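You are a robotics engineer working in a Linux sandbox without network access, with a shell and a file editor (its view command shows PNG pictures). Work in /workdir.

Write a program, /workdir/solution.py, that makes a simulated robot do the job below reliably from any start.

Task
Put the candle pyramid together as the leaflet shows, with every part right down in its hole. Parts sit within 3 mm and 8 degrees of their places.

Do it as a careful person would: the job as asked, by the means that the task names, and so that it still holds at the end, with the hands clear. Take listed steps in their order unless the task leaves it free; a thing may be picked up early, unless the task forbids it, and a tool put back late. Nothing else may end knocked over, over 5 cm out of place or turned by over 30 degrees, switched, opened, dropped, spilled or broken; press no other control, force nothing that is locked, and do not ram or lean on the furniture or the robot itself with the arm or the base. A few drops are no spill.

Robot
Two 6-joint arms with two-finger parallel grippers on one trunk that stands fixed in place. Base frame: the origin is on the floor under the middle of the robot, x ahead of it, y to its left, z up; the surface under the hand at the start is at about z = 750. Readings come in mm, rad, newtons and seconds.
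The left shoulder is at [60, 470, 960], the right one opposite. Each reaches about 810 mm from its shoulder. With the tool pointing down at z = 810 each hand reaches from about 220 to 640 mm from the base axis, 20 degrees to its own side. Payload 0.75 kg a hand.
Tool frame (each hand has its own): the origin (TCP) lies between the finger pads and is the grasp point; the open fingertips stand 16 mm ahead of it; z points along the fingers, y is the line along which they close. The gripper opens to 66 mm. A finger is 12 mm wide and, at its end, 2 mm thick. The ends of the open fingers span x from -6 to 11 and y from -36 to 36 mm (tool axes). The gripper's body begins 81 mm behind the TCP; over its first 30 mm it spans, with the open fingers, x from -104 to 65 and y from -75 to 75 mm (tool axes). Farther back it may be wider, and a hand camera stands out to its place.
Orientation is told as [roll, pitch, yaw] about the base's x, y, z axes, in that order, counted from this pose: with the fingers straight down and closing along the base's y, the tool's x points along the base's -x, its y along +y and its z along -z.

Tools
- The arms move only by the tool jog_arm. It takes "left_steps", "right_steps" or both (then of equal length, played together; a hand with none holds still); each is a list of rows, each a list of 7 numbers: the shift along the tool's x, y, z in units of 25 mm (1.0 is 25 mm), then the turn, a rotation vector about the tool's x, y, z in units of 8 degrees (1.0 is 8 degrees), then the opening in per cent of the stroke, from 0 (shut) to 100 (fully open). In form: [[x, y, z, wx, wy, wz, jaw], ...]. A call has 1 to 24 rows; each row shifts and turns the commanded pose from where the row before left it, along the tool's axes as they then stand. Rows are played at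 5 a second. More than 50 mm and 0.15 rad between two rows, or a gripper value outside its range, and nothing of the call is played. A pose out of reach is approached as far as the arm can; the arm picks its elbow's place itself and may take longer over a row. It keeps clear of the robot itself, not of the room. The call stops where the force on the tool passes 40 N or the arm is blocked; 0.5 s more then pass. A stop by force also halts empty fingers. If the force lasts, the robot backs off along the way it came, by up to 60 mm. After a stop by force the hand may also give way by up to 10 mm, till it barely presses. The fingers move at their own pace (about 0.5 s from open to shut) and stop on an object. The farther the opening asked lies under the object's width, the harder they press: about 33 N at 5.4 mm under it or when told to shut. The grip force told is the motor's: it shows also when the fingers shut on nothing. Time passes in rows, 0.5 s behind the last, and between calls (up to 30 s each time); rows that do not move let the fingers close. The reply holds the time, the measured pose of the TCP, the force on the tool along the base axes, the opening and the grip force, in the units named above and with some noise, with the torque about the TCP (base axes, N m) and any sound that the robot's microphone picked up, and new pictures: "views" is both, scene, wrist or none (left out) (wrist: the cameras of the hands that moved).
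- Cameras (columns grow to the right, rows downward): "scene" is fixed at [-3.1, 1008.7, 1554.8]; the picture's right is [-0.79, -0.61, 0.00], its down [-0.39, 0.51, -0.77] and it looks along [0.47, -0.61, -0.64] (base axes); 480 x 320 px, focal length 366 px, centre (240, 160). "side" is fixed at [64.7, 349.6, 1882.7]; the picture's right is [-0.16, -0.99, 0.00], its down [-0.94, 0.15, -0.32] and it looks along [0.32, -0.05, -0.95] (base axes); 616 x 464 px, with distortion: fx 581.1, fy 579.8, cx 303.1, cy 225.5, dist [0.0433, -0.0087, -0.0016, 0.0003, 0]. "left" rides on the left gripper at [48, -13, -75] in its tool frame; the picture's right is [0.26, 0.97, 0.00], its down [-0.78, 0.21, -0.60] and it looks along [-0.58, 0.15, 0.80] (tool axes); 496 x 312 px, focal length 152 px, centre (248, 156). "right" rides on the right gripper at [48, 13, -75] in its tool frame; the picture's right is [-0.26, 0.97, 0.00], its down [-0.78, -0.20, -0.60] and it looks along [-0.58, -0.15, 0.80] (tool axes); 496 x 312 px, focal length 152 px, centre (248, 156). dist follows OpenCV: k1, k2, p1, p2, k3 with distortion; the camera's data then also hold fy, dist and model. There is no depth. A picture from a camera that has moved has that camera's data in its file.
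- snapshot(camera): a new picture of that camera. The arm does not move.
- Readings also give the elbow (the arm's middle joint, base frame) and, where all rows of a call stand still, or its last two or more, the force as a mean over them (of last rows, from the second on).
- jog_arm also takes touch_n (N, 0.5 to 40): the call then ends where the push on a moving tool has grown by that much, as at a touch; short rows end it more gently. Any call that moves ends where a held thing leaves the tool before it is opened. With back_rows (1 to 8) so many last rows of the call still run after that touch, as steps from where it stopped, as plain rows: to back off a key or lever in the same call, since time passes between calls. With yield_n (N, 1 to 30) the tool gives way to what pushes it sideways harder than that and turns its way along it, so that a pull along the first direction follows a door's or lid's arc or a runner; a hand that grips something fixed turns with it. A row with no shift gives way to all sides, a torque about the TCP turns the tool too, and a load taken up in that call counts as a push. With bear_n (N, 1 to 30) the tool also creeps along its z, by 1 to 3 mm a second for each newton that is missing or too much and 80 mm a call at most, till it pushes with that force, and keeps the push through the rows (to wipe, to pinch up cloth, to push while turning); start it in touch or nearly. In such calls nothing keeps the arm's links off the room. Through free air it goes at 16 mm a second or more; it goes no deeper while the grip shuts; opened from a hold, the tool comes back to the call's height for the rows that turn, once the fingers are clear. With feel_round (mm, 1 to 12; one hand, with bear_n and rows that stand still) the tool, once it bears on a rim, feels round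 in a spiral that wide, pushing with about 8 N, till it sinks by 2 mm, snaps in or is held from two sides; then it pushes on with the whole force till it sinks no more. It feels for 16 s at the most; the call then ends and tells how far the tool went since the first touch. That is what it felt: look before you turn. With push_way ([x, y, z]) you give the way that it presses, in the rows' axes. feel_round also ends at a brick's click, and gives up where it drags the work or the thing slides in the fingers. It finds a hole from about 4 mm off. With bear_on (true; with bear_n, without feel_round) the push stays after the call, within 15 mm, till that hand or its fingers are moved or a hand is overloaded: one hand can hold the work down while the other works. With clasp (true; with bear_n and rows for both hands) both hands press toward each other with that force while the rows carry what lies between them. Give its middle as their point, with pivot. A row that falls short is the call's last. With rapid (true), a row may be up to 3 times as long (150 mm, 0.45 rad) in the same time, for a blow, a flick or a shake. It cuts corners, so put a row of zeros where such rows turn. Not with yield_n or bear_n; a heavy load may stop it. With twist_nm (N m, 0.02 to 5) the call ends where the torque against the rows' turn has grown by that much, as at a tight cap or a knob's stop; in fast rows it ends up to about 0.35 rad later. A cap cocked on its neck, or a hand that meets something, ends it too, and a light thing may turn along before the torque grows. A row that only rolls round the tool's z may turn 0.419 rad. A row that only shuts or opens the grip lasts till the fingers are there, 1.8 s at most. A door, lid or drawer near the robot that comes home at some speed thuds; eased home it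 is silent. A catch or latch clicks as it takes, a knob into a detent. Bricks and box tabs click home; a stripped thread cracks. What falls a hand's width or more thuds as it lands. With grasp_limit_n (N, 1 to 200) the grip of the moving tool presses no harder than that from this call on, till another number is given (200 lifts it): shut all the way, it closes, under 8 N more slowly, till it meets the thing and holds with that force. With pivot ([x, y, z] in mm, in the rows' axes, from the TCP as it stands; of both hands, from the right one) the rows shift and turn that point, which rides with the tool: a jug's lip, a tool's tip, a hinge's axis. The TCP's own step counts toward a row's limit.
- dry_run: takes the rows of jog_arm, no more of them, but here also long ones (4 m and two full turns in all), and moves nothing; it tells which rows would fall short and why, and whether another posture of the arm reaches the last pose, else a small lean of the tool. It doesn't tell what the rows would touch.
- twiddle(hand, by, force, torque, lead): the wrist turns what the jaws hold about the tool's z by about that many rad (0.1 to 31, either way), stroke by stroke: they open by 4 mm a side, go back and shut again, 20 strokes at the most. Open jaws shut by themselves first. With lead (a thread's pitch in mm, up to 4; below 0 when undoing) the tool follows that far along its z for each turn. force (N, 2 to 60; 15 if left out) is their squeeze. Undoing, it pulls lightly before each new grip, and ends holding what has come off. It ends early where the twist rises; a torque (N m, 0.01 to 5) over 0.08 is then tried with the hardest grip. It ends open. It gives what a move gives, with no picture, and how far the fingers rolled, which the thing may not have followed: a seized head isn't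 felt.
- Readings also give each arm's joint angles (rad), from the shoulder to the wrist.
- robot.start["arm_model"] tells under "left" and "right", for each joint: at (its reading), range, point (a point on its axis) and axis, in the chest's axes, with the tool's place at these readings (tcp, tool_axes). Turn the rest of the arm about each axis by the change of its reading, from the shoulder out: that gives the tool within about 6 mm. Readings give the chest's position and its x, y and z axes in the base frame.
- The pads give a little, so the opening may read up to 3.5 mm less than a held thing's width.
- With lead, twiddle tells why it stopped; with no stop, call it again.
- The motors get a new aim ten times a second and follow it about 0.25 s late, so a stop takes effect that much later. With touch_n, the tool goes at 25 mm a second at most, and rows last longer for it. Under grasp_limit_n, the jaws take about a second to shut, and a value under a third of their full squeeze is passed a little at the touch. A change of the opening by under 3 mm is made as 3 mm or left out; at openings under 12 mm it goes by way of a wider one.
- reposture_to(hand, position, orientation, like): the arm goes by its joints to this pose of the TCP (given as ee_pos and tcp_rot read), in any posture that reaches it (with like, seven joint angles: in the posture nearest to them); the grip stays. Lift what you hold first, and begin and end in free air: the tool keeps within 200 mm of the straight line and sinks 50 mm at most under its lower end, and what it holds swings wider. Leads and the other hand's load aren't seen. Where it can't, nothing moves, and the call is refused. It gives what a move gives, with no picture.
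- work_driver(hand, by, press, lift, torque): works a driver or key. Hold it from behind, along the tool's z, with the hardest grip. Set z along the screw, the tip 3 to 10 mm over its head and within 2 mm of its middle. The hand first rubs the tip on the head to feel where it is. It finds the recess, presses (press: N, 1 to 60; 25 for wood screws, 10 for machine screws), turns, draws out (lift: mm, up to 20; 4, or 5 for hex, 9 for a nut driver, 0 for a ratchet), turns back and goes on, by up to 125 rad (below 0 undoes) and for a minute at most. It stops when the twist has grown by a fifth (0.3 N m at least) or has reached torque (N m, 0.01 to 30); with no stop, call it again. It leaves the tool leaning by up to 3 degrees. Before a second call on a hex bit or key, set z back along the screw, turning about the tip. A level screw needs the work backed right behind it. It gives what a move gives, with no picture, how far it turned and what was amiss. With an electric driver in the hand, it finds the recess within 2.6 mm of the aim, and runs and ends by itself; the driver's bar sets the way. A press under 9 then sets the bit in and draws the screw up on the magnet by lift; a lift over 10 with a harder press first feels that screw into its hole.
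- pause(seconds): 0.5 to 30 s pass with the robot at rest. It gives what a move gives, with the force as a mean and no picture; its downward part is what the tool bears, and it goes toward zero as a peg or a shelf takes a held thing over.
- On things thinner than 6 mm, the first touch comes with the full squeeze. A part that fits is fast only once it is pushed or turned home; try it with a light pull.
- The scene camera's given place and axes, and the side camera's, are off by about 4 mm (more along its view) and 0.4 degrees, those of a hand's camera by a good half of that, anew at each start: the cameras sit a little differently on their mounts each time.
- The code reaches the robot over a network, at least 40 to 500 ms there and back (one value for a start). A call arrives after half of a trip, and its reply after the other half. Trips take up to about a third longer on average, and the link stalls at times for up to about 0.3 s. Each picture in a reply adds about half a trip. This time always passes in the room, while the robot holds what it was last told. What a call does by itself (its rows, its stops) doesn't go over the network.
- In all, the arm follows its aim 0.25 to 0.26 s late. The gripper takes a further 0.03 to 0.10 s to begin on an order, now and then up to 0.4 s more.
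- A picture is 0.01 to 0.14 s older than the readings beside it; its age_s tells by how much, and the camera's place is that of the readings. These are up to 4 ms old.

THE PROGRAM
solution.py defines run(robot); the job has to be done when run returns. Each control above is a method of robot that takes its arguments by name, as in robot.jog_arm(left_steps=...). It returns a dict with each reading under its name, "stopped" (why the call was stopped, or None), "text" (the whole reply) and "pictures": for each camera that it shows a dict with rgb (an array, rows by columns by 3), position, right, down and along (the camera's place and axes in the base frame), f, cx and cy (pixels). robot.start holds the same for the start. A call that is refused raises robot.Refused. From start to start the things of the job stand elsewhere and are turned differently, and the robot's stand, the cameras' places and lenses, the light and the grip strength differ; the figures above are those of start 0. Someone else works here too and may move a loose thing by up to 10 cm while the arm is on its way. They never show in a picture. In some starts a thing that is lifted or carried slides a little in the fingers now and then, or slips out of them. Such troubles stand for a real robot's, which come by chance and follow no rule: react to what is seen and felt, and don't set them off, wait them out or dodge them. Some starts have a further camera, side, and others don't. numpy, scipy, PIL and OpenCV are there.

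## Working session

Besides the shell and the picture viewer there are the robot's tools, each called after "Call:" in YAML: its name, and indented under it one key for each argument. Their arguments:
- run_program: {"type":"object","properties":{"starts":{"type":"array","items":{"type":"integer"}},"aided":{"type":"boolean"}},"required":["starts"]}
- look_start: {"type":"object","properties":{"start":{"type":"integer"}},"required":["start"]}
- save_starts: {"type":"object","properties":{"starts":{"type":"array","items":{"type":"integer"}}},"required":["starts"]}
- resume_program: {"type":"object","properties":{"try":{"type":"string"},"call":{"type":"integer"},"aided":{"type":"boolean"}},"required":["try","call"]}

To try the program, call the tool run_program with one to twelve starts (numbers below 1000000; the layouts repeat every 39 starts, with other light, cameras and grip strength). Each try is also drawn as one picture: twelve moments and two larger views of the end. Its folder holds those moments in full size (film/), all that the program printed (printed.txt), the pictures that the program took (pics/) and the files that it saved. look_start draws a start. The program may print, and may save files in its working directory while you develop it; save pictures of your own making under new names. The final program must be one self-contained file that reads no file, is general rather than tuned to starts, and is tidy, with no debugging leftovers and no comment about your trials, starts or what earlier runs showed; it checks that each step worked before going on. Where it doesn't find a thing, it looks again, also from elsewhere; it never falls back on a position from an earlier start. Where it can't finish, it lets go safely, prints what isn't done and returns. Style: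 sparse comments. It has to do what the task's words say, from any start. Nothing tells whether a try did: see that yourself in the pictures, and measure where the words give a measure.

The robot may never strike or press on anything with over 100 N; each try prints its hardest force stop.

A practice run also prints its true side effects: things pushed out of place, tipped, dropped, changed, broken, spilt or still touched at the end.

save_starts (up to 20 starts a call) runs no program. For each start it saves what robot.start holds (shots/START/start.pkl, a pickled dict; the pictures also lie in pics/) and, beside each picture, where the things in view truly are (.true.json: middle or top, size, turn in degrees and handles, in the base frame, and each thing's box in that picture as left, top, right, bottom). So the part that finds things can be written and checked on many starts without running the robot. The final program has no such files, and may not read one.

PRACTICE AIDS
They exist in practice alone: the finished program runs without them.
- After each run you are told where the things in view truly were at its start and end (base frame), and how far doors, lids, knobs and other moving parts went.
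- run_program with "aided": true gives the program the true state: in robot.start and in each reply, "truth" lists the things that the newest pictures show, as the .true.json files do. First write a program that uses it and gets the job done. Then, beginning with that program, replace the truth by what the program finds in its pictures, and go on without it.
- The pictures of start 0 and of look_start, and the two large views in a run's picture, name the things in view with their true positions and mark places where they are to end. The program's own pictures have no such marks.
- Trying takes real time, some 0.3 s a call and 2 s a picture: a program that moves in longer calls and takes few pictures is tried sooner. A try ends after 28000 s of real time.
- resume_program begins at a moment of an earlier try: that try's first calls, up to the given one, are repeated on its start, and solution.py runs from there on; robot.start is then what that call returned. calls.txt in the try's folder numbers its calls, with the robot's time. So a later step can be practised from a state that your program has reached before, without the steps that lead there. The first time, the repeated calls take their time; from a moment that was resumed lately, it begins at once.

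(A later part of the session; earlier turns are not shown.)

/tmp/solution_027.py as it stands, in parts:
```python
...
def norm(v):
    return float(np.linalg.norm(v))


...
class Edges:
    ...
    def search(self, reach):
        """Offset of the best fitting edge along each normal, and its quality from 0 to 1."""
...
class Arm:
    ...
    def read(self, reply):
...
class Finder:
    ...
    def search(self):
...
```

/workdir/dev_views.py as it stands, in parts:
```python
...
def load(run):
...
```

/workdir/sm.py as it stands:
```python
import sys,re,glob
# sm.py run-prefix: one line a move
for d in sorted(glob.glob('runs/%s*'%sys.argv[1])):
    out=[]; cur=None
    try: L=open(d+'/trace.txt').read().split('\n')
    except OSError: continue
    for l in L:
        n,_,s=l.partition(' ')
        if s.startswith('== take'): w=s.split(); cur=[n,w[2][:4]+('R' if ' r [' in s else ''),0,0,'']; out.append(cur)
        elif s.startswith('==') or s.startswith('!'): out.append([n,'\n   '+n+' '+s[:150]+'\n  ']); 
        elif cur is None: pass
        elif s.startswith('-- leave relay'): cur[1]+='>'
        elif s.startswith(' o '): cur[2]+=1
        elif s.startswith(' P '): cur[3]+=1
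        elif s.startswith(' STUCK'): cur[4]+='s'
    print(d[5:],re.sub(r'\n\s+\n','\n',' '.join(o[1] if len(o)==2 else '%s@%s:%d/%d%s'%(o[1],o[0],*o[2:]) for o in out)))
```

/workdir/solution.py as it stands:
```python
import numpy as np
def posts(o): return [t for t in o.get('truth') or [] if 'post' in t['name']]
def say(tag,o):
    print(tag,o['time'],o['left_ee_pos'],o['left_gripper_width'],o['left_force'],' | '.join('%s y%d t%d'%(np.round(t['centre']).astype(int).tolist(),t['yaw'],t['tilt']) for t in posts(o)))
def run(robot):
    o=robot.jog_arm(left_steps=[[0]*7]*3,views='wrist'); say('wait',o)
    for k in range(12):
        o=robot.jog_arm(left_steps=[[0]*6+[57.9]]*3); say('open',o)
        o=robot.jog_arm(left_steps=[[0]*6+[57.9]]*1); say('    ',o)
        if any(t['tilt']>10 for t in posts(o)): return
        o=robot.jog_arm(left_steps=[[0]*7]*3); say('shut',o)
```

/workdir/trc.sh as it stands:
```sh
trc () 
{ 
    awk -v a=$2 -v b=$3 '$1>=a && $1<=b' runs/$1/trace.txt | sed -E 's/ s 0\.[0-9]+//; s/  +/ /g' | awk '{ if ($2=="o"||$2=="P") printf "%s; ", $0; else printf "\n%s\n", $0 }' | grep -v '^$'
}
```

Call:
resume_program:
  try: "027_start81"
  call: 257
  aided: true

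```text
start 81: the program ran to its end; ended at 393 s after 24 calls; force stops 0; side effects: none; picture: runs/028_start81/film.png
truly, at the start (base frame, mm): snow disc middle [335.0, 148.0, 785.0], turned -97.0 degrees; wooden fir middle [485.0, 453.0, 794.0], turned -172.0 degrees; wooden snowman middle [452.0, 372.0, 793.0], turned 171.0 degrees; turned post middle [360.0, 410.0, 838.0], turned -90.0 degrees; pyramid candle middle [360.0, -5.0, 797.0], turned -90.0 degrees; turned post middle [440.0, 410.0, 838.0], turned -90.0 degrees; pyramid candle middle [436.0, -7.0, 798.0], turned -95.0 degrees; turned post middle [520.0, 410.0, 838.0], turned -90.0 degrees; pyramid candle middle [523.0, -8.0, 798.0], turned -84.0 degrees; turned post middle [600.0, 410.0, 838.0], turned -90.0 degrees; pyramid candle middle [600.0, -5.0, 797.0], turned -90.0 degrees; cross frame middle [635.0, 534.0, 767.0], turned -48.0 degrees; hub shaft middle [483.0, -111.0, 829.0], turned 86.0 degrees; wooden vane middle [340.0, 544.0, 777.0], turned 90.0 degrees; wooden vane middle [430.0, 545.0, 777.0], turned 90.0 degrees; wooden vane middle [340.0, -125.0, 777.0], turned -90.0 degrees
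truly, at the end (base frame, mm): snow disc middle [525.0, 243.0, 793.0], turned -102.0 degrees; wooden fir middle [517.0, 209.0, 821.0], turned -132.0 degrees; wooden snowman middle [532.0, 276.0, 820.0], turned 85.0 degrees; turned post middle [469.0, 130.0, 785.0], turned 92.0 degrees; pyramid candle middle [360.0, -5.0, 797.0], turned -90.0 degrees; turned post middle [612.0, 272.0, 790.0], turned -126.0 degrees; pyramid candle middle [436.0, -7.0, 798.0], turned -95.0 degrees; turned post middle [480.0, 192.0, 838.0], turned -55.0 degrees; pyramid candle middle [523.0, -8.0, 798.0], turned -84.0 degrees; turned post middle [600.0, 410.0, 838.0], turned -90.0 degrees; pyramid candle middle [600.0, -5.0, 797.0], turned -90.0 degrees; cross frame middle [635.0, 534.0, 767.0], turned -48.0 degrees; hub shaft middle [485.0, -110.0, 829.0], turned 85.0 degrees; wooden vane middle [340.0, 545.0, 777.0], turned 90.0 degrees; wooden vane middle [430.0, 545.0, 777.0], turned 90.0 degrees; wooden vane middle [340.0, -125.0, 777.0], turned -90.0 degrees
1, 0.1] [573, 192, 838] y-108 t0 | [573, 288, 838] y-99 t0 | [477, 192, 839] y-109 t0 | [600, 410, 838] y-90 t0
shut 375.8 [474.2, 185.5, 896.0] 15.1 [0.9, 0.0, 0.2] [573, 192, 838] y-108 t0 | [573, 288, 838] y-99 t0 | [476, 191, 839] y-109 t1 | [600, 410, 838] y-90 t0
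open 377.6 [474.6, 186.0, 896.1] 38.0 [1.3, 0.3, -0.1] [573, 192, 838] y-108 t0 | [573, 288, 838] y-99 t0 | [477, 192, 839] y-109 t1 | [600, 410, 838] y-90 t0
     378.4 [474.6, 186.0, 896.2] 38.0 [0.9, -0.1, -0.4] [573, 192, 838] y-108 t0 | [573, 288, 838] y-99 t0 | [477, 192, 838] y-109 t0 | [600, 410, 838] y-90 t0
shut 379.8 [474.2, 185.8, 896.1] 15.1 [-0.8, 0.4, 0.0] [573, 192, 838] y-108 t0 | [573, 288, 838] y-99 t0 | [477, 191, 839] y-109 t1 | [600, 410, 838] y-90 t0
open 381.3 [473.8, 186.3, 896.2] 38.0 [-0.3, -0.4, 0.1] [573, 192, 838] y-108 t0 | [573, 288, 838] y-99 t0 | [477, 192, 838] y-109 t0 | [600, 410, 838] y-90 t0
     382.1 [473.9, 186.2, 896.3] 38.0 [-1.2, 0.8, -0.4] [573, 192, 838] y-108 t0 | [573, 288, 838] y-99 t0 | [477, 192, 838] y-109 t0 | [600, 410, 838] y-90 t0
shut 383.5 [474.1, 186.3, 896.4] 15.1 [-0.8, -0.4, -0.2] [573, 192, 838] y-108 t0 | [573, 288, 838] y-99 t0 | [477, 192, 839] y-109 t1 | [600, 410, 838] y-90 t0
open 384.9 [473.9, 185.9, 896.5] 38.0 [-0.9, 0.7, 0.8] [573, 192, 838] y-108 t0 | [573, 288, 838] y-99 t0 | [477, 192, 839] y-109 t0 | [600, 410, 838] y-90 t0
     385.8 [474.0, 185.9, 896.6] 38.0 [-1.2, 0.5, 0.3] [573, 192, 838] y-108 t0 | [573, 288, 838] y-99 t0 | [477, 192, 838] y-109 t0 | [600, 410, 838] y-90 t0
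shut 387.2 [473.7, 185.5, 896.6] 15.1 [0.4, 0.8, -0.1] [573, 192, 838] y-108 t0 | [573, 288, 838] y-99 t0 | [476, 191, 839] y-109 t1 | [600, 410, 838] y-90 t0
open 388.6 [474.5, 185.4, 896.7] 38.0 [1.0, -0.7, 0.3] [567, 192, 848] y-84 t3 | [573, 285, 840] y-104 t3 | [478, 197, 839] y-72 t3 | [600, 410, 838] y-90 t0
     389.4 [474.5, 185.4, 896.7] 38.0 [0.4, -0.3, 0.5] [568, 186, 839] y-78 t4 | [569, 282, 839] y-104 t4 | [468, 190, 839] y-44 t4 | [600, 410, 838] y-90 t0
shut 390.9 [474.9, 185.8, 896.9] 15.1 [0.2, 0.6, 0.5] [576, 193, 845] y-155 t2 | [570, 294, 839] y-68 t3 | [477, 192, 840] y-16 t2 | [600, 410, 838] y-90 t0
open 392.3 [474.8, 185.8, 896.9] 38.3 [0.6, -1.1, 1.1] [469, 131, 785] y82 t106 | [611, 270, 790] y-126 t90 | [482, 195, 839] y-44 t4 | [600, 410, 838] y-90 t0
     393.1 [474.8, 185.8, 896.9] 38.3 [0.6, -0.4, -0.2] [469, 130, 785] y92 t106 | [612, 272, 790] y-126 t90 | [480, 192, 838] y-55 t0 | [600, 410, 838] y-90 t0
```

```bash
cd /workdir; cat > x8.py <<'E'
import numpy as np
from scipy.spatial.transform import Rotation as Ro
def posts(o): return [t for t in o.get('truth') or [] if 'post' in t['name']]
def say(tag,o):
    print(tag,o['time'],o['left_ee_pos'],o['left_gripper_width'],' | '.join('%s y%d t%d'%(np.round(t['centre']).astype(int).tolist(),t['yaw'],t['tilt']) for t in posts(o)[:3]))
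def axes(o):
    r,p,y=o['left_tcp_rot']; return Ro.from_euler('xyz',[r,p,y]).as_matrix()@np.diag([-1.,1,-1])
def row(o,shift=(0,0,0),yaw=0,jaw=0):
    R=axes(o); return [*(np.array(shift)@R/25).tolist(),*(R[2]*yaw/8).tolist(),jaw]
def jolted(a,b): return any(abs((s['yaw']-t['yaw']+180)%360-180)>12 or t['tilt']>2 for s,t in zip(posts(a)[:2],posts(b)[:2]))
def loop(robot,o,n,release):
    for k in range(n):
        a=o; o=release(robot)
        if k<2: say('open',o)
        o=robot.jog_arm(left_steps=[[0]*7]*2)
        if k<2: say('shut',o)
        if jolted(a,o):
            say('JOLT at %d'%k,o); return None
    say('none in %d'%n,o); return o
plain=lambda r:r.jog_arm(left_steps=[[0]*6+[57.9]]*2)
def ramp(r): return r.jog_arm(left_steps=[[0]*6+[w/0.66] for w in (13,13,16.2,16.2,19.4,19.4,23,38)])
E
cat x8.py - > solution.py <<'E'
def run(robot):
    o=robot.jog_arm(left_steps=[[0]*7]*3,views='wrist'); say('wait',o)
    loop(robot,o,50,ramp)
E
```

```text
(no output)
```

Call:
resume_program:
  try: "027_start81"
  call: 257
  aided: true

```text
start 81: the program ran to its end; ended at 511 s after 71 calls; force stops 0; side effects: py post2 is still touched; picture: runs/029_start81/film.png
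truly, at the start (base frame, mm): snow disc middle [335.0, 148.0, 785.0], turned -97.0 degrees; wooden fir middle [485.0, 453.0, 794.0], turned -172.0 degrees; wooden snowman middle [452.0, 372.0, 793.0], turned 171.0 degrees; turned post middle [360.0, 410.0, 838.0], turned -90.0 degrees; pyramid candle middle [360.0, -5.0, 797.0], turned -90.0 degrees; turned post middle [440.0, 410.0, 838.0], turned -90.0 degrees; pyramid candle middle [436.0, -7.0, 798.0], turned -95.0 degrees; turned post middle [520.0, 410.0, 838.0], turned -90.0 degrees; pyramid candle middle [523.0, -8.0, 798.0], turned -84.0 degrees; turned post middle [600.0, 410.0, 838.0], turned -90.0 degrees; pyramid candle middle [600.0, -5.0, 797.0], turned -90.0 degrees; cross frame middle [635.0, 534.0, 767.0], turned -48.0 degrees; hub shaft middle [483.0, -111.0, 829.0], turned 86.0 degrees; wooden vane middle [340.0, 544.0, 777.0], turned 90.0 degrees; wooden vane middle [430.0, 545.0, 777.0], turned 90.0 degrees; wooden vane middle [340.0, -125.0, 777.0], turned -90.0 degrees
truly, at the end (base frame, mm): snow disc middle [529.0, 239.0, 793.0], turned -97.0 degrees; wooden fir middle [525.0, 205.0, 821.0], turned -107.0 degrees; wooden snowman middle [534.0, 273.0, 820.0], turned 83.0 degrees; turned post middle [582.0, 208.0, 845.0], turned -123.0 degrees; pyramid candle middle [360.0, -5.0, 797.0], turned -90.0 degrees; turned post middle [574.0, 291.0, 839.0], turned -123.0 degrees; pyramid candle middle [436.0, -7.0, 798.0], turned -95.0 degrees; turned post middle [488.0, 185.0, 839.0], turned -77.0 degrees; pyramid candle middle [523.0, -8.0, 798.0], turned -84.0 degrees; turned post middle [600.0, 410.0, 838.0], turned -90.0 degrees; pyramid candle middle [600.0, -5.0, 797.0], turned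 -90.0 degrees; cross frame middle [635.0, 534.0, 767.0], turned -48.0 degrees; hub shaft middle [485.0, -110.0, 829.0], turned 85.0 degrees; wooden vane middle [340.0, 545.0, 777.0], turned 90.0 degrees; wooden vane middle [430.0, 545.0, 777.0], turned 90.0 degrees; wooden vane middle [340.0, -125.0, 777.0], turned -90.0 degrees
wait 364.7 [473.2, 186.4, 895.0] 15.1 [573, 192, 838] y-108 t0 | [573, 288, 838] y-99 t0 | [476, 192, 839] y-109 t1
open 367.6 [474.3, 186.6, 895.6] 38.6 [573, 192, 838] y-108 t0 | [573, 288, 838] y-99 t0 | [477, 192, 838] y-108 t0
shut 369.2 [473.8, 186.5, 895.5] 15.1 [573, 192, 838] y-108 t0 | [573, 288, 838] y-99 t0 | [476, 192, 839] y-108 t1
open 372.2 [473.9, 185.7, 895.6] 38.3 [573, 192, 838] y-108 t0 | [573, 288, 838] y-99 t0 | [477, 192, 839] y-108 t0
shut 373.5 [474.1, 185.8, 895.7] 15.1 [573, 192, 838] y-108 t0 | [573, 288, 838] y-99 t0 | [476, 191, 839] y-107 t1
JOLT at 34 510.8 [475.2, 186.0, 897.6] 0.0 [582, 208, 845] y-123 t11 | [574, 291, 839] y-123 t1 | [488, 185, 839] y-77 t3
```

```bash
cd /workdir; cat x8.py - > solution.py <<'E'
def run(robot):
    o=robot.jog_arm(left_steps=[[0]*7]*3,views='wrist'); say('wait',o)
    pv=[2.5,0,10]
    o=ramp(robot); o=robot.jog_arm(left_steps=[row(o,yaw=-5,jaw=57.9)]*3,pivot=pv); say('turned',o)
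    o=robot.jog_arm(left_steps=[[0]*7]*3); say('shut',o)
    o=robot.jog_arm(left_steps=[row(o,yaw=5)]*3,pivot=pv); say('back',o)
    loop(robot,o,70,plain)
E
```

```text
(no output)
```

Call:
resume_program:
  try: "027_start81"
  call: 257
  aided: true

```text
start 81: the program ran to its end; ended at 374 s after 7 calls; force stops 0; side effects: py post2 is still touched; picture: runs/030_start81/film.png
truly, at the start (base frame, mm): snow disc middle [335.0, 148.0, 785.0], turned -97.0 degrees; wooden fir middle [485.0, 453.0, 794.0], turned -172.0 degrees; wooden snowman middle [452.0, 372.0, 793.0], turned 171.0 degrees; turned post middle [360.0, 410.0, 838.0], turned -90.0 degrees; pyramid candle middle [360.0, -5.0, 797.0], turned -90.0 degrees; turned post middle [440.0, 410.0, 838.0], turned -90.0 degrees; pyramid candle middle [436.0, -7.0, 798.0], turned -95.0 degrees; turned post middle [520.0, 410.0, 838.0], turned -90.0 degrees; pyramid candle middle [523.0, -8.0, 798.0], turned -84.0 degrees; turned post middle [600.0, 410.0, 838.0], turned -90.0 degrees; pyramid candle middle [600.0, -5.0, 797.0], turned -90.0 degrees; cross frame middle [635.0, 534.0, 767.0], turned -48.0 degrees; hub shaft middle [483.0, -111.0, 829.0], turned 86.0 degrees; wooden vane middle [340.0, 544.0, 777.0], turned 90.0 degrees; wooden vane middle [430.0, 545.0, 777.0], turned 90.0 degrees; wooden vane middle [340.0, -125.0, 777.0], turned -90.0 degrees
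truly, at the end (base frame, mm): snow disc middle [524.0, 243.0, 793.0], turned -98.0 degrees; wooden fir middle [519.0, 210.0, 821.0], turned -117.0 degrees; wooden snowman middle [529.0, 278.0, 820.0], turned 88.0 degrees; turned post middle [602.0, 245.0, 831.0], turned -88.0 degrees; pyramid candle middle [360.0, -5.0, 797.0], turned -90.0 degrees; turned post middle [576.0, 293.0, 840.0], turned -115.0 degrees; pyramid candle middle [436.0, -7.0, 798.0], turned -95.0 degrees; turned post middle [477.0, 193.0, 840.0], turned -89.0 degrees; pyramid candle middle [523.0, -8.0, 798.0], turned -84.0 degrees; turned post middle [600.0, 410.0, 838.0], turned -90.0 degrees; pyramid candle middle [600.0, -5.0, 797.0], turned -90.0 degrees; cross frame middle [635.0, 534.0, 767.0], turned -48.0 degrees; hub shaft middle [485.0, -110.0, 829.0], turned 85.0 degrees; wooden vane middle [340.0, 545.0, 777.0], turned 90.0 degrees; wooden vane middle [430.0, 545.0, 777.0], turned 90.0 degrees; wooden vane middle [340.0, -125.0, 777.0], turned -90.0 degrees
wait 364.7 [473.2, 186.4, 895.0] 15.1 [573, 192, 838] y-108 t0 | [573, 288, 838] y-99 t0 | [476, 192, 839] y-109 t1
turned 368.8 [473.3, 184.1, 893.9] 38.6 [573, 192, 838] y-108 t0 | [573, 288, 838] y-99 t0 | [477, 192, 838] y-108 t0
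shut 370.6 [474.0, 183.9, 893.7] 15.1 [573, 192, 838] y-108 t0 | [573, 288, 838] y-99 t0 | [475, 191, 839] y-108 t2
back 371.9 [474.1, 187.2, 895.2] 15.1 [573, 192, 838] y-108 t0 | [573, 288, 838] y-99 t0 | [475, 193, 839] y-92 t2
open 373.1 [474.5, 187.7, 895.9] 38.0 [560, 201, 845] y-158 t13 | [573, 288, 839] y-99 t0 | [477, 192, 839] y-84 t0
shut 374.3 [474.2, 187.2, 896.0] 15.1 [583, 210, 848] y-52 t16 | [572, 289, 841] y-138 t2 | [477, 193, 840] y-89 t2
JOLT at 0 374.3 [474.2, 187.2, 896.0] 15.1 [583, 210, 848] y-52 t16 | [572, 289, 841] y-138 t2 | [477, 193, 840] y-89 t2
```

```bash
cd /workdir; cat >> x8.py <<'E'
def tilt2(robot):
    o=robot.jog_arm(left_steps=[[0]*7]*3,views='wrist')
    pv=[2.5,0,10]
    o=ramp(robot); o=robot.jog_arm(left_steps=[row(o,yaw=-5,jaw=57.9)]*3,pivot=pv)
    o=robot.jog_arm(left_steps=[[0]*7]*3)
    o=robot.jog_arm(left_steps=[row(o,yaw=5)]*3,pivot=pv); say('back',o)
    return o
E
cat x8.py - > solution.py <<'E'
def run(robot):
    o=tilt2(robot)
    for k in range(12):
        for w in (13,16.1,19.2,22.3,38,0):
            a=o; o=robot.jog_arm(left_steps=[[0]*6+[w/0.66]]*(1+(w==0)))
            if k<2: say('%.0f %.1fN'%(w,o['left_finger_force']),o)
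            if jolted(a,o):
                say('JOLT at %d %g'%(k,w),o); return
    say('none',o)
E
```

```text
(no output)
```

Call:
resume_program:
  try: "027_start81"
  call: 257
  aided: true

```text
start 81: the program ran to its end; ended at 389 s after 19 calls; force stops 0; side effects: py post2 is still touched; picture: runs/031_start81/film.png
truly, at the start (base frame, mm): snow disc middle [335.0, 148.0, 785.0], turned -97.0 degrees; wooden fir middle [485.0, 453.0, 794.0], turned -172.0 degrees; wooden snowman middle [452.0, 372.0, 793.0], turned 171.0 degrees; turned post middle [360.0, 410.0, 838.0], turned -90.0 degrees; pyramid candle middle [360.0, -5.0, 797.0], turned -90.0 degrees; turned post middle [440.0, 410.0, 838.0], turned -90.0 degrees; pyramid candle middle [436.0, -7.0, 798.0], turned -95.0 degrees; turned post middle [520.0, 410.0, 838.0], turned -90.0 degrees; pyramid candle middle [523.0, -8.0, 798.0], turned -84.0 degrees; turned post middle [600.0, 410.0, 838.0], turned -90.0 degrees; pyramid candle middle [600.0, -5.0, 797.0], turned -90.0 degrees; cross frame middle [635.0, 534.0, 767.0], turned -48.0 degrees; hub shaft middle [483.0, -111.0, 829.0], turned 86.0 degrees; wooden vane middle [340.0, 544.0, 777.0], turned 90.0 degrees; wooden vane middle [430.0, 545.0, 777.0], turned 90.0 degrees; wooden vane middle [340.0, -125.0, 777.0], turned -90.0 degrees
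truly, at the end (base frame, mm): snow disc middle [526.0, 235.0, 794.0], turned -101.0 degrees; wooden fir middle [518.0, 198.0, 822.0], turned -117.0 degrees; wooden snowman middle [535.0, 268.0, 821.0], turned 87.0 degrees; turned post middle [574.0, 183.0, 841.0], turned -84.0 degrees; pyramid candle middle [360.0, -5.0, 797.0], turned -90.0 degrees; turned post middle [576.0, 282.0, 839.0], turned -110.0 degrees; pyramid candle middle [436.0, -7.0, 798.0], turned -95.0 degrees; turned post middle [479.0, 189.0, 839.0], turned -40.0 degrees; pyramid candle middle [523.0, -8.0, 798.0], turned -84.0 degrees; turned post middle [600.0, 410.0, 838.0], turned -90.0 degrees; pyramid candle middle [600.0, -5.0, 797.0], turned -90.0 degrees; cross frame middle [635.0, 534.0, 767.0], turned -48.0 degrees; hub shaft middle [485.0, -110.0, 829.0], turned 85.0 degrees; wooden vane middle [340.0, 545.0, 777.0], turned 90.0 degrees; wooden vane middle [430.0, 545.0, 777.0], turned 90.0 degrees; wooden vane middle [340.0, -125.0, 777.0], turned -90.0 degrees
back 371.9 [474.8, 186.8, 894.8] 15.1 [573, 192, 838] y-108 t0 | [573, 288, 838] y-99 t0 | [476, 193, 839] y-93 t1
13 11.4N 373.2 [474.1, 186.8, 894.9] 15.7 [573, 192, 838] y-108 t0 | [573, 288, 838] y-99 t0 | [475, 193, 839] y-93 t1
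16 7.1N 374.6 [473.4, 187.7, 894.7] 15.7 [573, 192, 838] y-108 t0 | [573, 288, 838] y-99 t0 | [477, 192, 839] y-93 t0
19 0.0N 375.9 [472.9, 186.7, 894.9] 18.8 [573, 192, 838] y-108 t0 | [573, 288, 838] y-99 t0 | [477, 192, 839] y-93 t0
22 0.1N 377.3 [473.4, 187.2, 895.4] 22.9 [573, 192, 838] y-108 t0 | [573, 288, 838] y-99 t0 | [477, 192, 839] y-93 t0
38 0.0N 378.1 [474.0, 186.9, 895.3] 37.7 [573, 192, 838] y-108 t0 | [573, 288, 838] y-99 t0 | [477, 192, 839] y-93 t0
0 32.8N 379.3 [473.6, 186.6, 895.3] 15.1 [573, 192, 838] y-108 t0 | [573, 288, 838] y-99 t0 | [477, 192, 839] y-93 t1
13 11.4N 380.6 [473.2, 186.4, 895.5] 15.7 [573, 192, 838] y-108 t0 | [573, 288, 838] y-99 t0 | [476, 192, 839] y-93 t1
16 7.3N 382.3 [473.9, 185.7, 895.9] 15.7 [573, 192, 838] y-108 t0 | [573, 288, 838] y-99 t0 | [476, 191, 839] y-93 t1
19 0.1N 383.1 [473.5, 185.3, 895.9] 18.8 [573, 192, 838] y-108 t0 | [573, 288, 838] y-99 t0 | [476, 192, 839] y-93 t1
22 0.0N 383.9 [473.9, 185.8, 896.0] 22.9 [573, 192, 838] y-108 t0 | [573, 288, 838] y-99 t0 | [477, 192, 838] y-93 t0
38 0.1N 384.9 [473.3, 185.5, 895.9] 37.7 [573, 192, 838] y-108 t0 | [573, 288, 838] y-99 t0 | [477, 192, 838] y-93 t0
0 33.3N 386.1 [473.5, 185.7, 896.0] 15.1 [573, 192, 838] y-108 t0 | [573, 288, 838] y-99 t0 | [476, 191, 839] y-93 t1
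JOLT at 2 16.1 388.9 [473.3, 186.1, 896.0] 16.5 [574, 187, 839] y-102 t1 | [579, 281, 839] y-111 t3 | [478, 188, 839] y-40 t1
```

```bash
cd /workdir; cat >> x8.py <<'E'
def moved(a,b): return any(abs((s['yaw']-t['yaw']+180)%360-180)>12 or t['tilt']>3 or np.abs(np.subtract(s['centre'],t['centre'])).max()>4 for s,t in zip(posts(a),posts(b)))
def say(tag,o):
    print(tag,o['time'],o['left_ee_pos'],o['left_gripper_width'],' | '.join('%s y%d t%d'%(np.round(t['centre']).astype(int).tolist(),t['yaw'],t['tilt']) for t in posts(o) if t['centre'][1]<400))
def cycles(robot,o,n,pattern=(27,27,0)):
    for k in range(n):
        a=o; o=robot.jog_arm(left_steps=[[0]*6+[w/0.66] for w in pattern]*6)
        if k%4==0: say('c%d'%(6*k+6),o)
        if moved(a,o):
            say('JOLT within %d'%(6*k+6),o); return None
    say('none in %d'%(6*n),o); return o
E
cat x8.py - > solution.py <<'E'
def run(robot):
    o=robot.jog_arm(left_steps=[[0]*7]*3,views='wrist'); say('wait',o)
    cycles(robot,o,16)
E
```

```text
(no output)
```

Call:
resume_program:
  try: "027_start93"
  call: 175
  aided: true

```text
start 93: the program ran to its end; ended at 419 s after 17 calls; force stops 0; side effects: py post3 is still touched; picture: runs/032_start93/film.png
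truly, at the start (base frame, mm): snow disc middle [300.0, 129.0, 783.0], turned -91.0 degrees; wooden fir middle [306.0, 47.0, 794.0], turned 130.0 degrees; wooden snowman middle [337.0, 237.0, 793.0], turned 66.0 degrees; turned post middle [360.0, 460.0, 838.0], turned -90.0 degrees; pyramid candle middle [360.0, 45.0, 797.0], turned -90.0 degrees; turned post middle [440.0, 460.0, 838.0], turned -90.0 degrees; pyramid candle middle [440.0, 45.0, 797.0], turned -90.0 degrees; turned post middle [520.0, 460.0, 838.0], turned -90.0 degrees; pyramid candle middle [517.0, 42.0, 798.0], turned -96.0 degrees; turned post middle [600.0, 460.0, 838.0], turned -90.0 degrees; pyramid candle middle [600.0, 45.0, 797.0], turned -90.0 degrees; cross frame middle [611.0, 576.0, 767.0], turned 40.0 degrees; hub shaft middle [518.0, 127.0, 829.0], turned -58.0 degrees; wooden vane middle [332.0, 403.0, 764.0], turned -9.0 degrees; wooden vane middle [430.0, 594.0, 777.0], turned 90.0 degrees; wooden vane middle [340.0, -75.0, 777.0], turned -90.0 degrees
truly, at the end (base frame, mm): snow disc middle [525.0, 290.0, 793.0], turned 74.0 degrees; wooden fir middle [515.0, 257.0, 821.0], turned 130.0 degrees; wooden snowman middle [534.0, 322.0, 820.0], turned 89.0 degrees; turned post middle [360.0, 460.0, 838.0], turned -90.0 degrees; pyramid candle middle [360.0, 45.0, 797.0], turned -90.0 degrees; turned post middle [440.0, 460.0, 838.0], turned -90.0 degrees; pyramid candle middle [440.0, 45.0, 797.0], turned -90.0 degrees; turned post middle [520.0, 460.0, 838.0], turned -90.0 degrees; pyramid candle middle [517.0, 42.0, 798.0], turned -96.0 degrees; turned post middle [573.0, 242.0, 839.0], turned -99.0 degrees; pyramid candle middle [600.0, 45.0, 797.0], turned -90.0 degrees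; cross frame middle [611.0, 576.0, 767.0], turned 40.0 degrees; hub shaft middle [556.0, 117.0, 829.0], turned -48.0 degrees; wooden vane middle [332.0, 403.0, 764.0], turned -9.0 degrees; wooden vane middle [430.0, 594.0, 777.0], turned 90.0 degrees; wooden vane middle [340.0, -75.0, 777.0], turned -90.0 degrees
wait 311.3 [571.3, 240.6, 896.4] 15.2 [572, 242, 839] y-110 t1
c6 317.8 [571.8, 240.4, 896.8] 15.2 [573, 242, 839] y-110 t0
c30 344.9 [570.6, 240.7, 897.6] 15.2 [573, 241, 839] y-109 t0
c54 372.0 [571.6, 240.9, 898.3] 15.2 [573, 242, 839] y-105 t0
c78 398.4 [572.1, 240.4, 899.3] 15.2 [573, 242, 839] y-101 t0
none in 96 419.1 [572.7, 240.7, 899.5] 15.2 [573, 242, 839] y-99 t0
```

```bash
cd /workdir; cat x8.py - > solution.py <<'E'
def run(robot):
    o=robot.jog_arm(left_steps=[[0]*6+[40]]*2,views='wrist'); say('open',o)
    p=np.array(o['left_ee_pos']); y=axes(o)[:,1]
    for k in range(8):
        o=robot.jog_arm(left_steps=[[0,-0.04,0,0,0,0,40]]*1)
        if (p-o['left_ee_pos'])@y>1.8: break
    say('moved',o)
    cycles(robot,o,12,(27,27,27,0))
E
```

```text
(no output)
```

Call:
resume_program:
  try: "027_start93"
  call: 175
  aided: true

```text
start 93: the program ran to its end; ended at 394 s after 15 calls; force stops 0; side effects: py post3 is still touched; picture: runs/033_start93/film.png
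truly, at the start (base frame, mm): snow disc middle [300.0, 129.0, 783.0], turned -91.0 degrees; wooden fir middle [306.0, 47.0, 794.0], turned 130.0 degrees; wooden snowman middle [337.0, 237.0, 793.0], turned 66.0 degrees; turned post middle [360.0, 460.0, 838.0], turned -90.0 degrees; pyramid candle middle [360.0, 45.0, 797.0], turned -90.0 degrees; turned post middle [440.0, 460.0, 838.0], turned -90.0 degrees; pyramid candle middle [440.0, 45.0, 797.0], turned -90.0 degrees; turned post middle [520.0, 460.0, 838.0], turned -90.0 degrees; pyramid candle middle [517.0, 42.0, 798.0], turned -96.0 degrees; turned post middle [600.0, 460.0, 838.0], turned -90.0 degrees; pyramid candle middle [600.0, 45.0, 797.0], turned -90.0 degrees; cross frame middle [611.0, 576.0, 767.0], turned 40.0 degrees; hub shaft middle [518.0, 127.0, 829.0], turned -58.0 degrees; wooden vane middle [332.0, 403.0, 764.0], turned -9.0 degrees; wooden vane middle [430.0, 594.0, 777.0], turned 90.0 degrees; wooden vane middle [340.0, -75.0, 777.0], turned -90.0 degrees
truly, at the end (base frame, mm): snow disc middle [531.0, 283.0, 793.0], turned 75.0 degrees; wooden fir middle [522.0, 251.0, 821.0], turned 129.0 degrees; wooden snowman middle [539.0, 316.0, 820.0], turned 89.0 degrees; turned post middle [360.0, 460.0, 838.0], turned -90.0 degrees; pyramid candle middle [360.0, 45.0, 797.0], turned -90.0 degrees; turned post middle [440.0, 460.0, 838.0], turned -90.0 degrees; pyramid candle middle [440.0, 45.0, 797.0], turned -90.0 degrees; turned post middle [520.0, 460.0, 838.0], turned -90.0 degrees; pyramid candle middle [517.0, 42.0, 798.0], turned -96.0 degrees; turned post middle [578.0, 236.0, 839.0], turned -17.0 degrees; pyramid candle middle [600.0, 45.0, 797.0], turned -90.0 degrees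; cross frame middle [611.0, 576.0, 767.0], turned 40.0 degrees; hub shaft middle [555.0, 117.0, 829.0], turned -48.0 degrees; wooden vane middle [332.0, 403.0, 764.0], turned -9.0 degrees; wooden vane middle [430.0, 594.0, 777.0], turned 90.0 degrees; wooden vane middle [340.0, -75.0, 777.0], turned -90.0 degrees
open 311.3 [571.3, 240.6, 896.4] 26.4 [579, 240, 843] y-146 t6
moved 315.8 [570.7, 238.7, 896.7] 26.4 [571, 240, 838] y-136 t0
c6 323.1 [569.0, 237.7, 896.6] 15.2 [571, 239, 839] y-136 t1
c30 354.5 [570.2, 237.2, 898.2] 15.2 [571, 239, 839] y-136 t1
c54 386.1 [570.0, 237.1, 898.9] 15.2 [571, 239, 839] y-138 t1
JOLT within 60 394.2 [569.9, 236.5, 899.0] 15.2 [578, 236, 839] y-17 t1
```

```bash
cd /workdir; cp /tmp/solution_027.py solution.py; cat > t86.py <<'E'
import pickle,glob,numpy as np,re,sys
from scipy.spatial.transform import Rotation as Ro
for f in sorted(glob.glob('/tmp/light_*.pkl')):
    T=pickle.load(open(f,'rb')); run=f[11:-4]; tr=open('runs/%s/trace.txt'%run).read().split('\n')
    out=[]
    for i,l in enumerate(tr):
        if '== take' in l: kind=l.split()[3]; side='left' if ' l [' in l else 'right'
        if ' taken' in l:
            a=int(l.split()[0]); b=next((int(m.split()[0]) for m in tr[i+1:] if m and re.search(' o |TROUBLE',m)),None)
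            if not b: continue
            def rel(n):
                while n>0 and side+'_ee_pos' not in T[n][2]: n-=1
                o=T[n][2]; R=Ro.from_euler('xyz',o[side+'_tcp_rot']).as_matrix(); c=[t for t in o.get('truth') or [] if kind in t['name']]
                if not c: return None
                t=min(c,key=lambda t:np.linalg.norm(np.subtract(t['centre'],o[side+'_ee_pos'])))
                d=np.subtract(t['centre'],o[side+'_ee_pos'])
                return d@R if np.linalg.norm(d)<90 else None
            p,q=rel(a),rel(b)
            if p is not None and q is not None and kind!='vane': out.append('%s%.0f'%(kind[0],np.linalg.norm(p-q)))
    print(run,*out)
E
python t86.py; grep -c "left the tool" runs/02[2-7]*/trace.txt | grep -v ":0"
```

```text
023_start22 s5 f9 s2 p4 p3 p4 p2 c5 c5 c14 c10 c1 c6
023_start35 s2 f9 s2 p2 p1 p3 p3 c4 c5 c7 c7 c11 c4
024_start0 s23 f10 s8 p6 p3 p5 p2 c14 c7 c13 c9 c24 h41
024_start21 s2 f5 s3 p3 p1 p2 p1 c2 c3 c3 c6 c4 c14 c3 h0 h2
024_start22 s5 f10 s2 p4 p2 p4 p1 p12 p4 p23 p3 p1 p7 p2 p1 p1 p11 p3 p13 p4 p5
024_start35 s2 f9 s2 p2 p1 p4 p3 c3 c4 c9 c7 c11 c4 h2
025_start14 s15 f6 f31 s3 p3 p1 p3 p2 c4 c4 c9 c7 c15 c5 h5
025_start21 s2 f5 s8 p2 p1 p2 p1 c3 c3 c6 c5 c15 c4 h4
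025_start22 s4 f10 s2 p4 p2 p4 p2 c5 c5 c14 c10 c9 h2
025_start26 h8 s1 f4 s1 p1 p1 p2 p2 c2 c3 c3 c9 c4 c10 h0
025_start5 s6 f3 s2 p2 p2 p2 p3 c5 c4 c10 c8 c14 c6 h2
025_start9 s6 f2 s1 p2 p1 p1 p1 c3 c2 c2 c2 c4 h6 h8
026_start41 s13 f8 f7 f5 f4 f5 f8
026_start42 s7 f5 s5 p1 p3 p2 p2 c2 c3 c9 c13 c8 h16 h16
026_start48 h9 s6 f3 s1 p3 p0 p1 p1 c3 c3 c3 c3 c1 h1
026_start51 h15 s1 f8 s1 p2 p1 p1 p1 c2 c2 c6 c4 c4 h0
026_start54 s5 f3 s1 p1 p1 p1 p1 f7 p2 p5 c2 c4 c5 c4 c6 h4
026_start55 h4 s1 f1 s1 s3 p1 p1 p1 p1 c1 c1 c2 c1 c1 h1
026_start60 s2 f5 s2 p2 p1 p2 p1 c2 c3 c8 c5 c8 h3
026_start64 s1 f2 s1 p2 p2 p1 p1 c2 c2 c2 c4 c4 h8
026_start68 h6 s4 f3 f9 s3 p1 p1 p2 p2 c3 c3 c6 c4 c11 c3 h1
026_start70 s12 f4 f26 s2 p2 p2 p3 p2 c4 c5 c7 c6 c10 h16 h13
026_start72 h15 s1 f3 s1 p2 p1 p1 p1 c1 c2 c3 c3 c1 h1
026_start73 h13 s0 s5 f9 s2 p3 p1 p5 p1 c5 c6 c15 c18 c13 h3
027_start104 h12 s2 f5 s1 p1 p1 p2 p1 c1 c3 c4 c9 c4 c16 h1
027_start109 s12 f4 f24 s3 p3 p2 p3 p2 c4 c4 c7 c1 c8 c25 h17 h19
027_start111 h14 s2 f3 s1 p2 p1 p1 p1 c2 c2 c4 c2 c2
027_start78 s24 f11 s7 p7 p3 p4 p3 c14 c8 c13 c10 c24 h23
027_start81 s7 f5 s5 p3 p2 p2 p2 p31 p27 p4 p6 p8 c3
027_start85 h2 s2 f2 f1 s4 p1 p1 p1 p1 c2 c3 c5 c3 c3 h2
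027_start87 h9 s6 f3 s0 p2 p1 p1 p1 c2 c3 c3 c5 c6 c2 h3
027_start90 s2 f5 s2 p2 p2 p1 p3 p12 c2 c3 c5 c4 c3 c17 h1
027_start92 s15 f35 s4 p4 p2 p3 p3 c4 c4 c9 c7 c15 c5 h4
027_start93 s6 f5 s2 p2 f1 f4 f4 s4 p1 p2 p1 p3 c2 c2 c5 c4 c3 h4 h4
027_start94 h2 s0 f0 s1 s3 p0 p1 p0 p0 c1 c1 c1 c1 c3 c1 h1
027_start99 s1 f6 s6 s1 p2 p1 p2 p1 c2 c3 c4 c6 c7 h5
runs/023_start35/trace.txt:1
runs/024_start0/trace.txt:1
runs/024_start35/trace.txt:1
runs/025_start5/trace.txt:1
runs/026_start42/trace.txt:1
runs/027_start90/trace.txt:1
runs/027_start99/trace.txt:1
```

```bash
cd /workdir; . ./trc.sh; for s in 90 78 92 109 93; do python sm.py 027_start$s | cut -c1-260; done
```

```text
027_start90 
   29 == survey 19 seated 0
   hub>@29:4/1 snow@84:2/1 fir@123:2/1 snow@156:3/1 post@193:2/1 post@235:3/2 post@285:2/1 post@315:0/0 
   333 ! stopped stopped in row 10 (left hand): the held thing left the tool; the commanded pose is now the measured one
   333 ! TROUBLE the post is not where it was in approach>reach>travel>follow>play
   335 ! forget post
   358 == survey 19 seated 6
   post>@358:1/0 post@391:2/1 
   438 == audit [] 7
   cros@438:0/0 
   442 ! TROUBLE the cross frame is not where it was in take>seize>reach>review>track_loose
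   444 ! forget cross frame
   479 == survey 19 seated 7
   cros@479:3/1 cand@531:4/1 cand@590:2/1 cand@624:5/1 cand@680:29/14 
   833 ! approach again
   902 ! approach again
   954 ! TROUBLE the candle does not go in in run>enter
   958 ! put_away
   958 ! let_go
   966 ! forget candle
   990 ! forget vane
   990 ! closer look fir 0.6
   1007 ! closer look candle 0.65
   1008 ! closer look fir 0.61
   1014 == survey 19 seated 11
   cand@1014:6/3 
   1068 == straighten cross frame 1.51 turn 0 89.92
   1095 == straightened 0.44 89.71
   1111 == audit [0.1] 12
   hub@1111:9/3 vane@1217:2/1 vane@1252:4/1 vane@1307:2/1 vane>@1345:28/27sss 
   1612 ! approach again
   1612 ! TROUBLE the vane hangs badly in the hand in approach>review
   1615 ! put_away
   1615 ! let_go
   1623 ! forget vane
   1645 ! closer look vane 0.49
   1646 ! TROUBLE the vane is not where it was in seated
   1650 ! unsure look 0
   1650 ! closer look post 0.59
   1651 ! unsure look 0
   1666 ! closer look vane 0.64
   1667 ! closer look vane 0.49
   1672 ! unsure look 0
   1672 ! closer look post 0.61
   1673 ! unsure look 0
   1673 ! closer look candle 0.6
   1674 ! unsure look 0
   1680 == survey 19 seated 16
   vane@1680:2/1 vane>@1736:7/4 
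   1751 == hand over
   1783 == handed over 0.81
   1783 ! put_away
   vane@1860:2/1 
   1900 == drag [-54,-41.1,0] from [524.1,287.2]
   1921 == dragged [470.2,246] 0.06
   vaneR>@1921:3/1 vane@1972:2/1 
   2017 == drag [38,29,0] from [470.2,246]
   2039 == dragged [518.1,261.7] -3.74
   2039 == drag [-9.9,13.4,0] from [518.1,261.7]
   2058 == dragged [510.1,271.2] -3.89
   2076 == audit [2.4,1.6] 19
  
027_start78 
   29 == survey 19 seated 0
   snow@29:5/1 fir@79:5/1 snow@139:4/2s post@191:2/1 post@224:5/1 post@268:3/1 post@316:2/1 
   368 == audit [] 7
   cros@368:2/1 cand@411:5/2s cand@461:4/3s cand@515:2/1 cand@549:4/3s 
   617 == audit [0.2] 12
   hub>@617:1/0 
   648 ! TROUBLE the hub shaft is not where it was in step>advance>carry_out>track_loose
   650 ! forget hub shaft
   673 == survey 19 seated 12
   hub@673:4/2 vane@748:2/1 vane@792:2/1 vane@824:3/2 vane>@864:120/58ss 
   944 ! approach again
   962 ! approach again
   1003 ! approach again
   1018 ! approach again
   1086 ! approach again
   1458 ! approach again
   1501 ! TROUBLE the vane does not go in in run>enter
   1506 ! put_away
   1528 ! approach again
   1907 ! TROUBLE the vane does not go in in run>enter
   1911 ! put_away
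   1911 ! let_go
   1919 ! forget vane
   1957 == survey 19 seated 16
   vane@1957:2/1 vane@2009:6/5 
   2079 == drag [-47.8,21.1,0] from [527.2,344.4]
   2098 == dragged [489.1,369.6] 2.08
   2098 == drag [-57.5,17.1,0] from [489.1,369.6]
   2119 == dragged [445.8,371] -2.51
   2119 == drag [-14.2,15.7,0] from [445.8,371]
   2138 == dragged [435.3,382.6] -1.82
   vane@2138:7/3s 
   2224 == drag [36.7,-15.2,0] from [435.3,382.6]
   2247 == dragged [466.3,377.1] 1.99
   2247 == drag [42.5,-25.1,0] from [466.3,377.1]
   2268 == dragged [502,346.6] 0.31
   2285 == audit [0.7,0.9] 19
  
027_start92 
   29 == survey 19 seated 0
   hub>@29:5/1 snow@97:2/1 fir@138:2/1 snow@168:2/1 post@205:5/1 post@264:2/1 post@301:2/1 post@335:2/1 
   391 == audit [] 7
   cros@391:2/1 cand@429:4/2s cand@483:2/2 cand@523:2/1 candR>@558:2/1 cand@609:3/1 
   674 == audit [0.4] 12
   hub@674:5/2 vane@747:2/2 vane@784:4/2 vane@833:3/1 vane@879:3/3 vaneR>@922:2/1 vane@962:4/2 vaneR@1013:0/0 
   1026 ! unsure look 0.87
   1033 ! unsure look 0.81
   1043 ! unsure look 0.83
   1046 ! TROUBLE the grip on the vane is wrong in take>seize
   vaneR>@1048:2/1 
   1063 == hand over
   1067 ! unsure look 0
   1086 == handed over 0.73
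   1086 ! put_away
   vane@1107:0/0 
   1115 ! TROUBLE the vane is not where it was in take>seize>track_loose
   1117 ! forget vane
   1137 ! closer look candle 0.55
   1143 == survey 19 seated 18
   vane>@1143:4/2 
   1159 == hand over
   1183 == handed over 0.8
   1183 ! put_away
   vane@1222:5/4s 
   1298 == audit [0.5,1.4] 19
  
027_start109 
   42 == survey 19 seated 0
   snow@42:3/2 fir>@93:1/0 fir@120:3/1 
   142 ! approach again
   snow@162:2/1 post@192:2/1 post@225:2/1 post@258:2/1 post@303:2/1 
   351 == audit [] 7
   cros@351:4/1 cand@410:5/1 cand@483:4/1 cand>@542:16/14 
   569 ! TROUBLE no clear way for the left arm in approach>reach>travel>route
   580 ! put_away
   697 ! TROUBLE the candle does not go in in run>enter
   701 ! put_away
   701 ! let_go
   709 ! forget candle
   734 == survey 19 seated 10
   cand@734:2/1 cand@772:0/0 
   776 ! TROUBLE the candle is not where it was in take>seize>reach>review>track_loose
   778 ! forget candle
   816 == survey 19 seated 11
   cand@816:7/5 
   921 == audit [1] 12
   hub>@921:1/0 hub@957:19/6 vane@1147:7/4 vane@1236:3/1 vane@1282:3/1 vane@1336:25/11s vaneR>@1554:2/1 vane@1592:2/1 
   1638 == drag [-69,0,0] from [522.2,236.6]
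   1663 == dragged [450.9,224.9] -2.05
   vaneR>@1663:2/2 vane@1710:3/2s 
   1763 == drag [51.6,8.4,0] from [450.9,224.9]
   1785 == dragged [498.7,246.9] 1.63
   1805 == audit [0.6,1.9] 19
  
027_start93 
   29 == survey 19 seated 0
   snow@29:3/1 fir@73:2/1 snow@106:2/1 post@137:3/1 
   178 ! unsure look 0.53
   178 ! TROUBLE the post is not where it was in seated
   182 ! unsure look 0.49
   182 ! TROUBLE the post is not where it was in seated
   184 ! kit moved [520.6,289.8]
   184 ! forget post
   205 ! forget snowman
   205 ! forget fir
   220 == survey 18 seated 1
   fir>@220:5/2s 
   241 ! TROUBLE no clear way for the left arm in approach>reach>travel>route
   243 ! kit moved [520.6,289.8]
   250 ! put_away
   286 ! approach again
   286 ! TROUBLE the fir hangs badly in the hand in approach>review
   289 ! put_away
   289 ! let_go
   299 ! forget fir
   333 ! forget hub shaft
   335 == survey 19 seated 1
   fir@335:1/0 
   362 ! approach again
   362 ! TROUBLE the fir hangs badly in the hand in approach>review
   365 ! put_away
   365 ! let_go
   374 ! forget fir
   395 ! forget snowman
   410 == survey 19 seated 1
   fir@410:2/1 
   424 ! unsure look 0.26
   snow@454:0/0 
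   461 ! replan
   snow@461:0/0 
   484 ! TROUBLE the grip on the snowman is wrong in take>seize
   486 ! kit moved [520.6,287.7]
   507 ! forget snowman
   522 == survey 19 seated 2
   snow@522:3/1 
   544 ! unsure look 0.59
   post@566:4/2 post@611:4/1 post@654:4/1 post@708:2/1 
   770 == audit [] 7
   cros@770:5/1 cand@835:2/1 
   871 ! unsure look 0.25
   893 ! forget candle
   908 == survey 19 seated 9
   vane>@908:2/1 
   946 == drag [-68.9,2.1,0] from [520.6,287.7]
   969 == dragged [467.6,281] -5.11
   969 == drag [-16,8.8,0] from [467.6,281]
   991 == dragged [453.8,291.2] -3.8
   cand@991:9/2 cand@1095:3/1 cand@1144:2/2s 
   1196 == audit [0.1] 12
   hub>@1196:1/0 hub@1230:4/2 vane@1293:2/1 vane@1335:2/1 vane@1376:2/1 vane@1411:3/2s vane@1462:2/1 vaneR>@1502:3/2s vane@1550:8/5s 
   1640 == drag [46.8,-1,0] from [453.8,291.2]
   1662 == dragged [474.2,289.1] -1.55
   1662 == drag [26.5,1.1,0] from [474.2,289.1]
   1685 == dragged [497.9,292.2] 0.41
   1702 ! NOT SEATED vane [0,0,0.8] t 3.9 s None
   1702 ! closer look vane None
   1706 ! unsure look 0
   1706 == audit [0.6,0.8] 19
  
```

```bash
cd /workdir; . ./trc.sh; trc 027_start78 864 1030 | cut -c1-1200; echo; trc 027_start90 1345 1420 | cut -c1-1200
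```

```text
864 seated vane [-0.2,0.1,0.8] t 3.1
864 == take vane l [-100,-316,16] tilt 3 g [4,12] 10 tool 7 c 0.6 t 1297 wall 2243 229 base [-4.4,0.9]
883 taken w 3 [0,0.1,-0.4,0,0.5,-0.7]
883 -- leave final [-1,-21,183] tool 10 c 1.2
889 o [-0.1,-2.1,34.6] t 1; 899 o [-0.6,-3.1,20.8] t 0.9; 909 o [-1.2,-2.9,21.1] t 0.8; 919 o [-1.2,-3.6,21.1] t 1.2; 929 o [-1.1,-3.6,21.1] t 1.1; 931 P [-0.5,-4.7,20] t 1.6; 942 o [-0.1,-6.2,19] t 0.4 off [0.2,1.2]; 
944 ! approach again
950 o [2.8,-4.3,30.1] t 3 off [0.2,1.2]; 960 o [-2.1,-5,17] t 1.3 off [0.2,1.2]; 
962 ! approach again
968 o [0.4,-1.2,31.2] t 3.9 off [0.2,1.2]; 978 o [0.1,-3.6,19.1] t 4.1 off [0.2,1.2]; 988 o [2.5,-4.1,19.2] t 10.8 off [0.2,1.2]; 990 P [3,-4.3,17.7] t 11 off [0.2,1.2]; 1001 o [5,-7.7,19.4] t 18 off [-1.1,1.2]; 
1003 ! approach again
1009 o [-12.6,16.8,35.6] t 23.6 off [-1.1,1.2]; 1015 o [-0.4,-0.8,19.8] t 0.8 off [-1.1,1.2]; 
1018 ! approach again
1024 o [-0.6,-0.1,30.2] t 1 off [-1.1,1.2]; 1028 o [0.3,0,17.3] t 1.2 off [-1.1,1.2]; 1030 P [0.7,-0.3,13.3] t 1.6 off [-1.1,1.2]; 

1345 seated vane [-0.2,-0.2,0.8] t 3.3
1345 == take vane l [-14,-316,16] tilt 4 g [4,12] 40 tool 36 c 2.9 t 1990 wall 3332 299 base [-0.7,-2]
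1370 taken w 2.8 [-0.2,0,-0.7,0.2,3.8,-0.5]
1370 -- leave relay [-185,255,16] tool 40 c 1.2
1378 o [-0.3,-0.4,29.8] t 0.6; 1382 o [0,-0.2,18.1] t 1.2; 1384 P [-0.8,0,11.8] t 0.6; 1386 P [-1,1.7,10.8] t 1; 
1387 STUCK [0.3,2.2,9.1]
1388 P [0.1,2.4,9.3] t 0.7 off [-0.6,1]; 1397 o [0.1,0.3,15.3] t 0.7 off [0.4,-0.7]; 1399 P [1.8,1,15] t 0.5 off [0.4,-0.7]; 1408 o [0.1,0,17.1] t 0.8 off [-0.5,-0.8]; 1410 P [1.2,-0.2,14.2] t 0.6 off [-0.5,-0.8]; 1415 o [0.3,-0.6,16.2] t 3.3 off [-0.8,-0.4]; 
```

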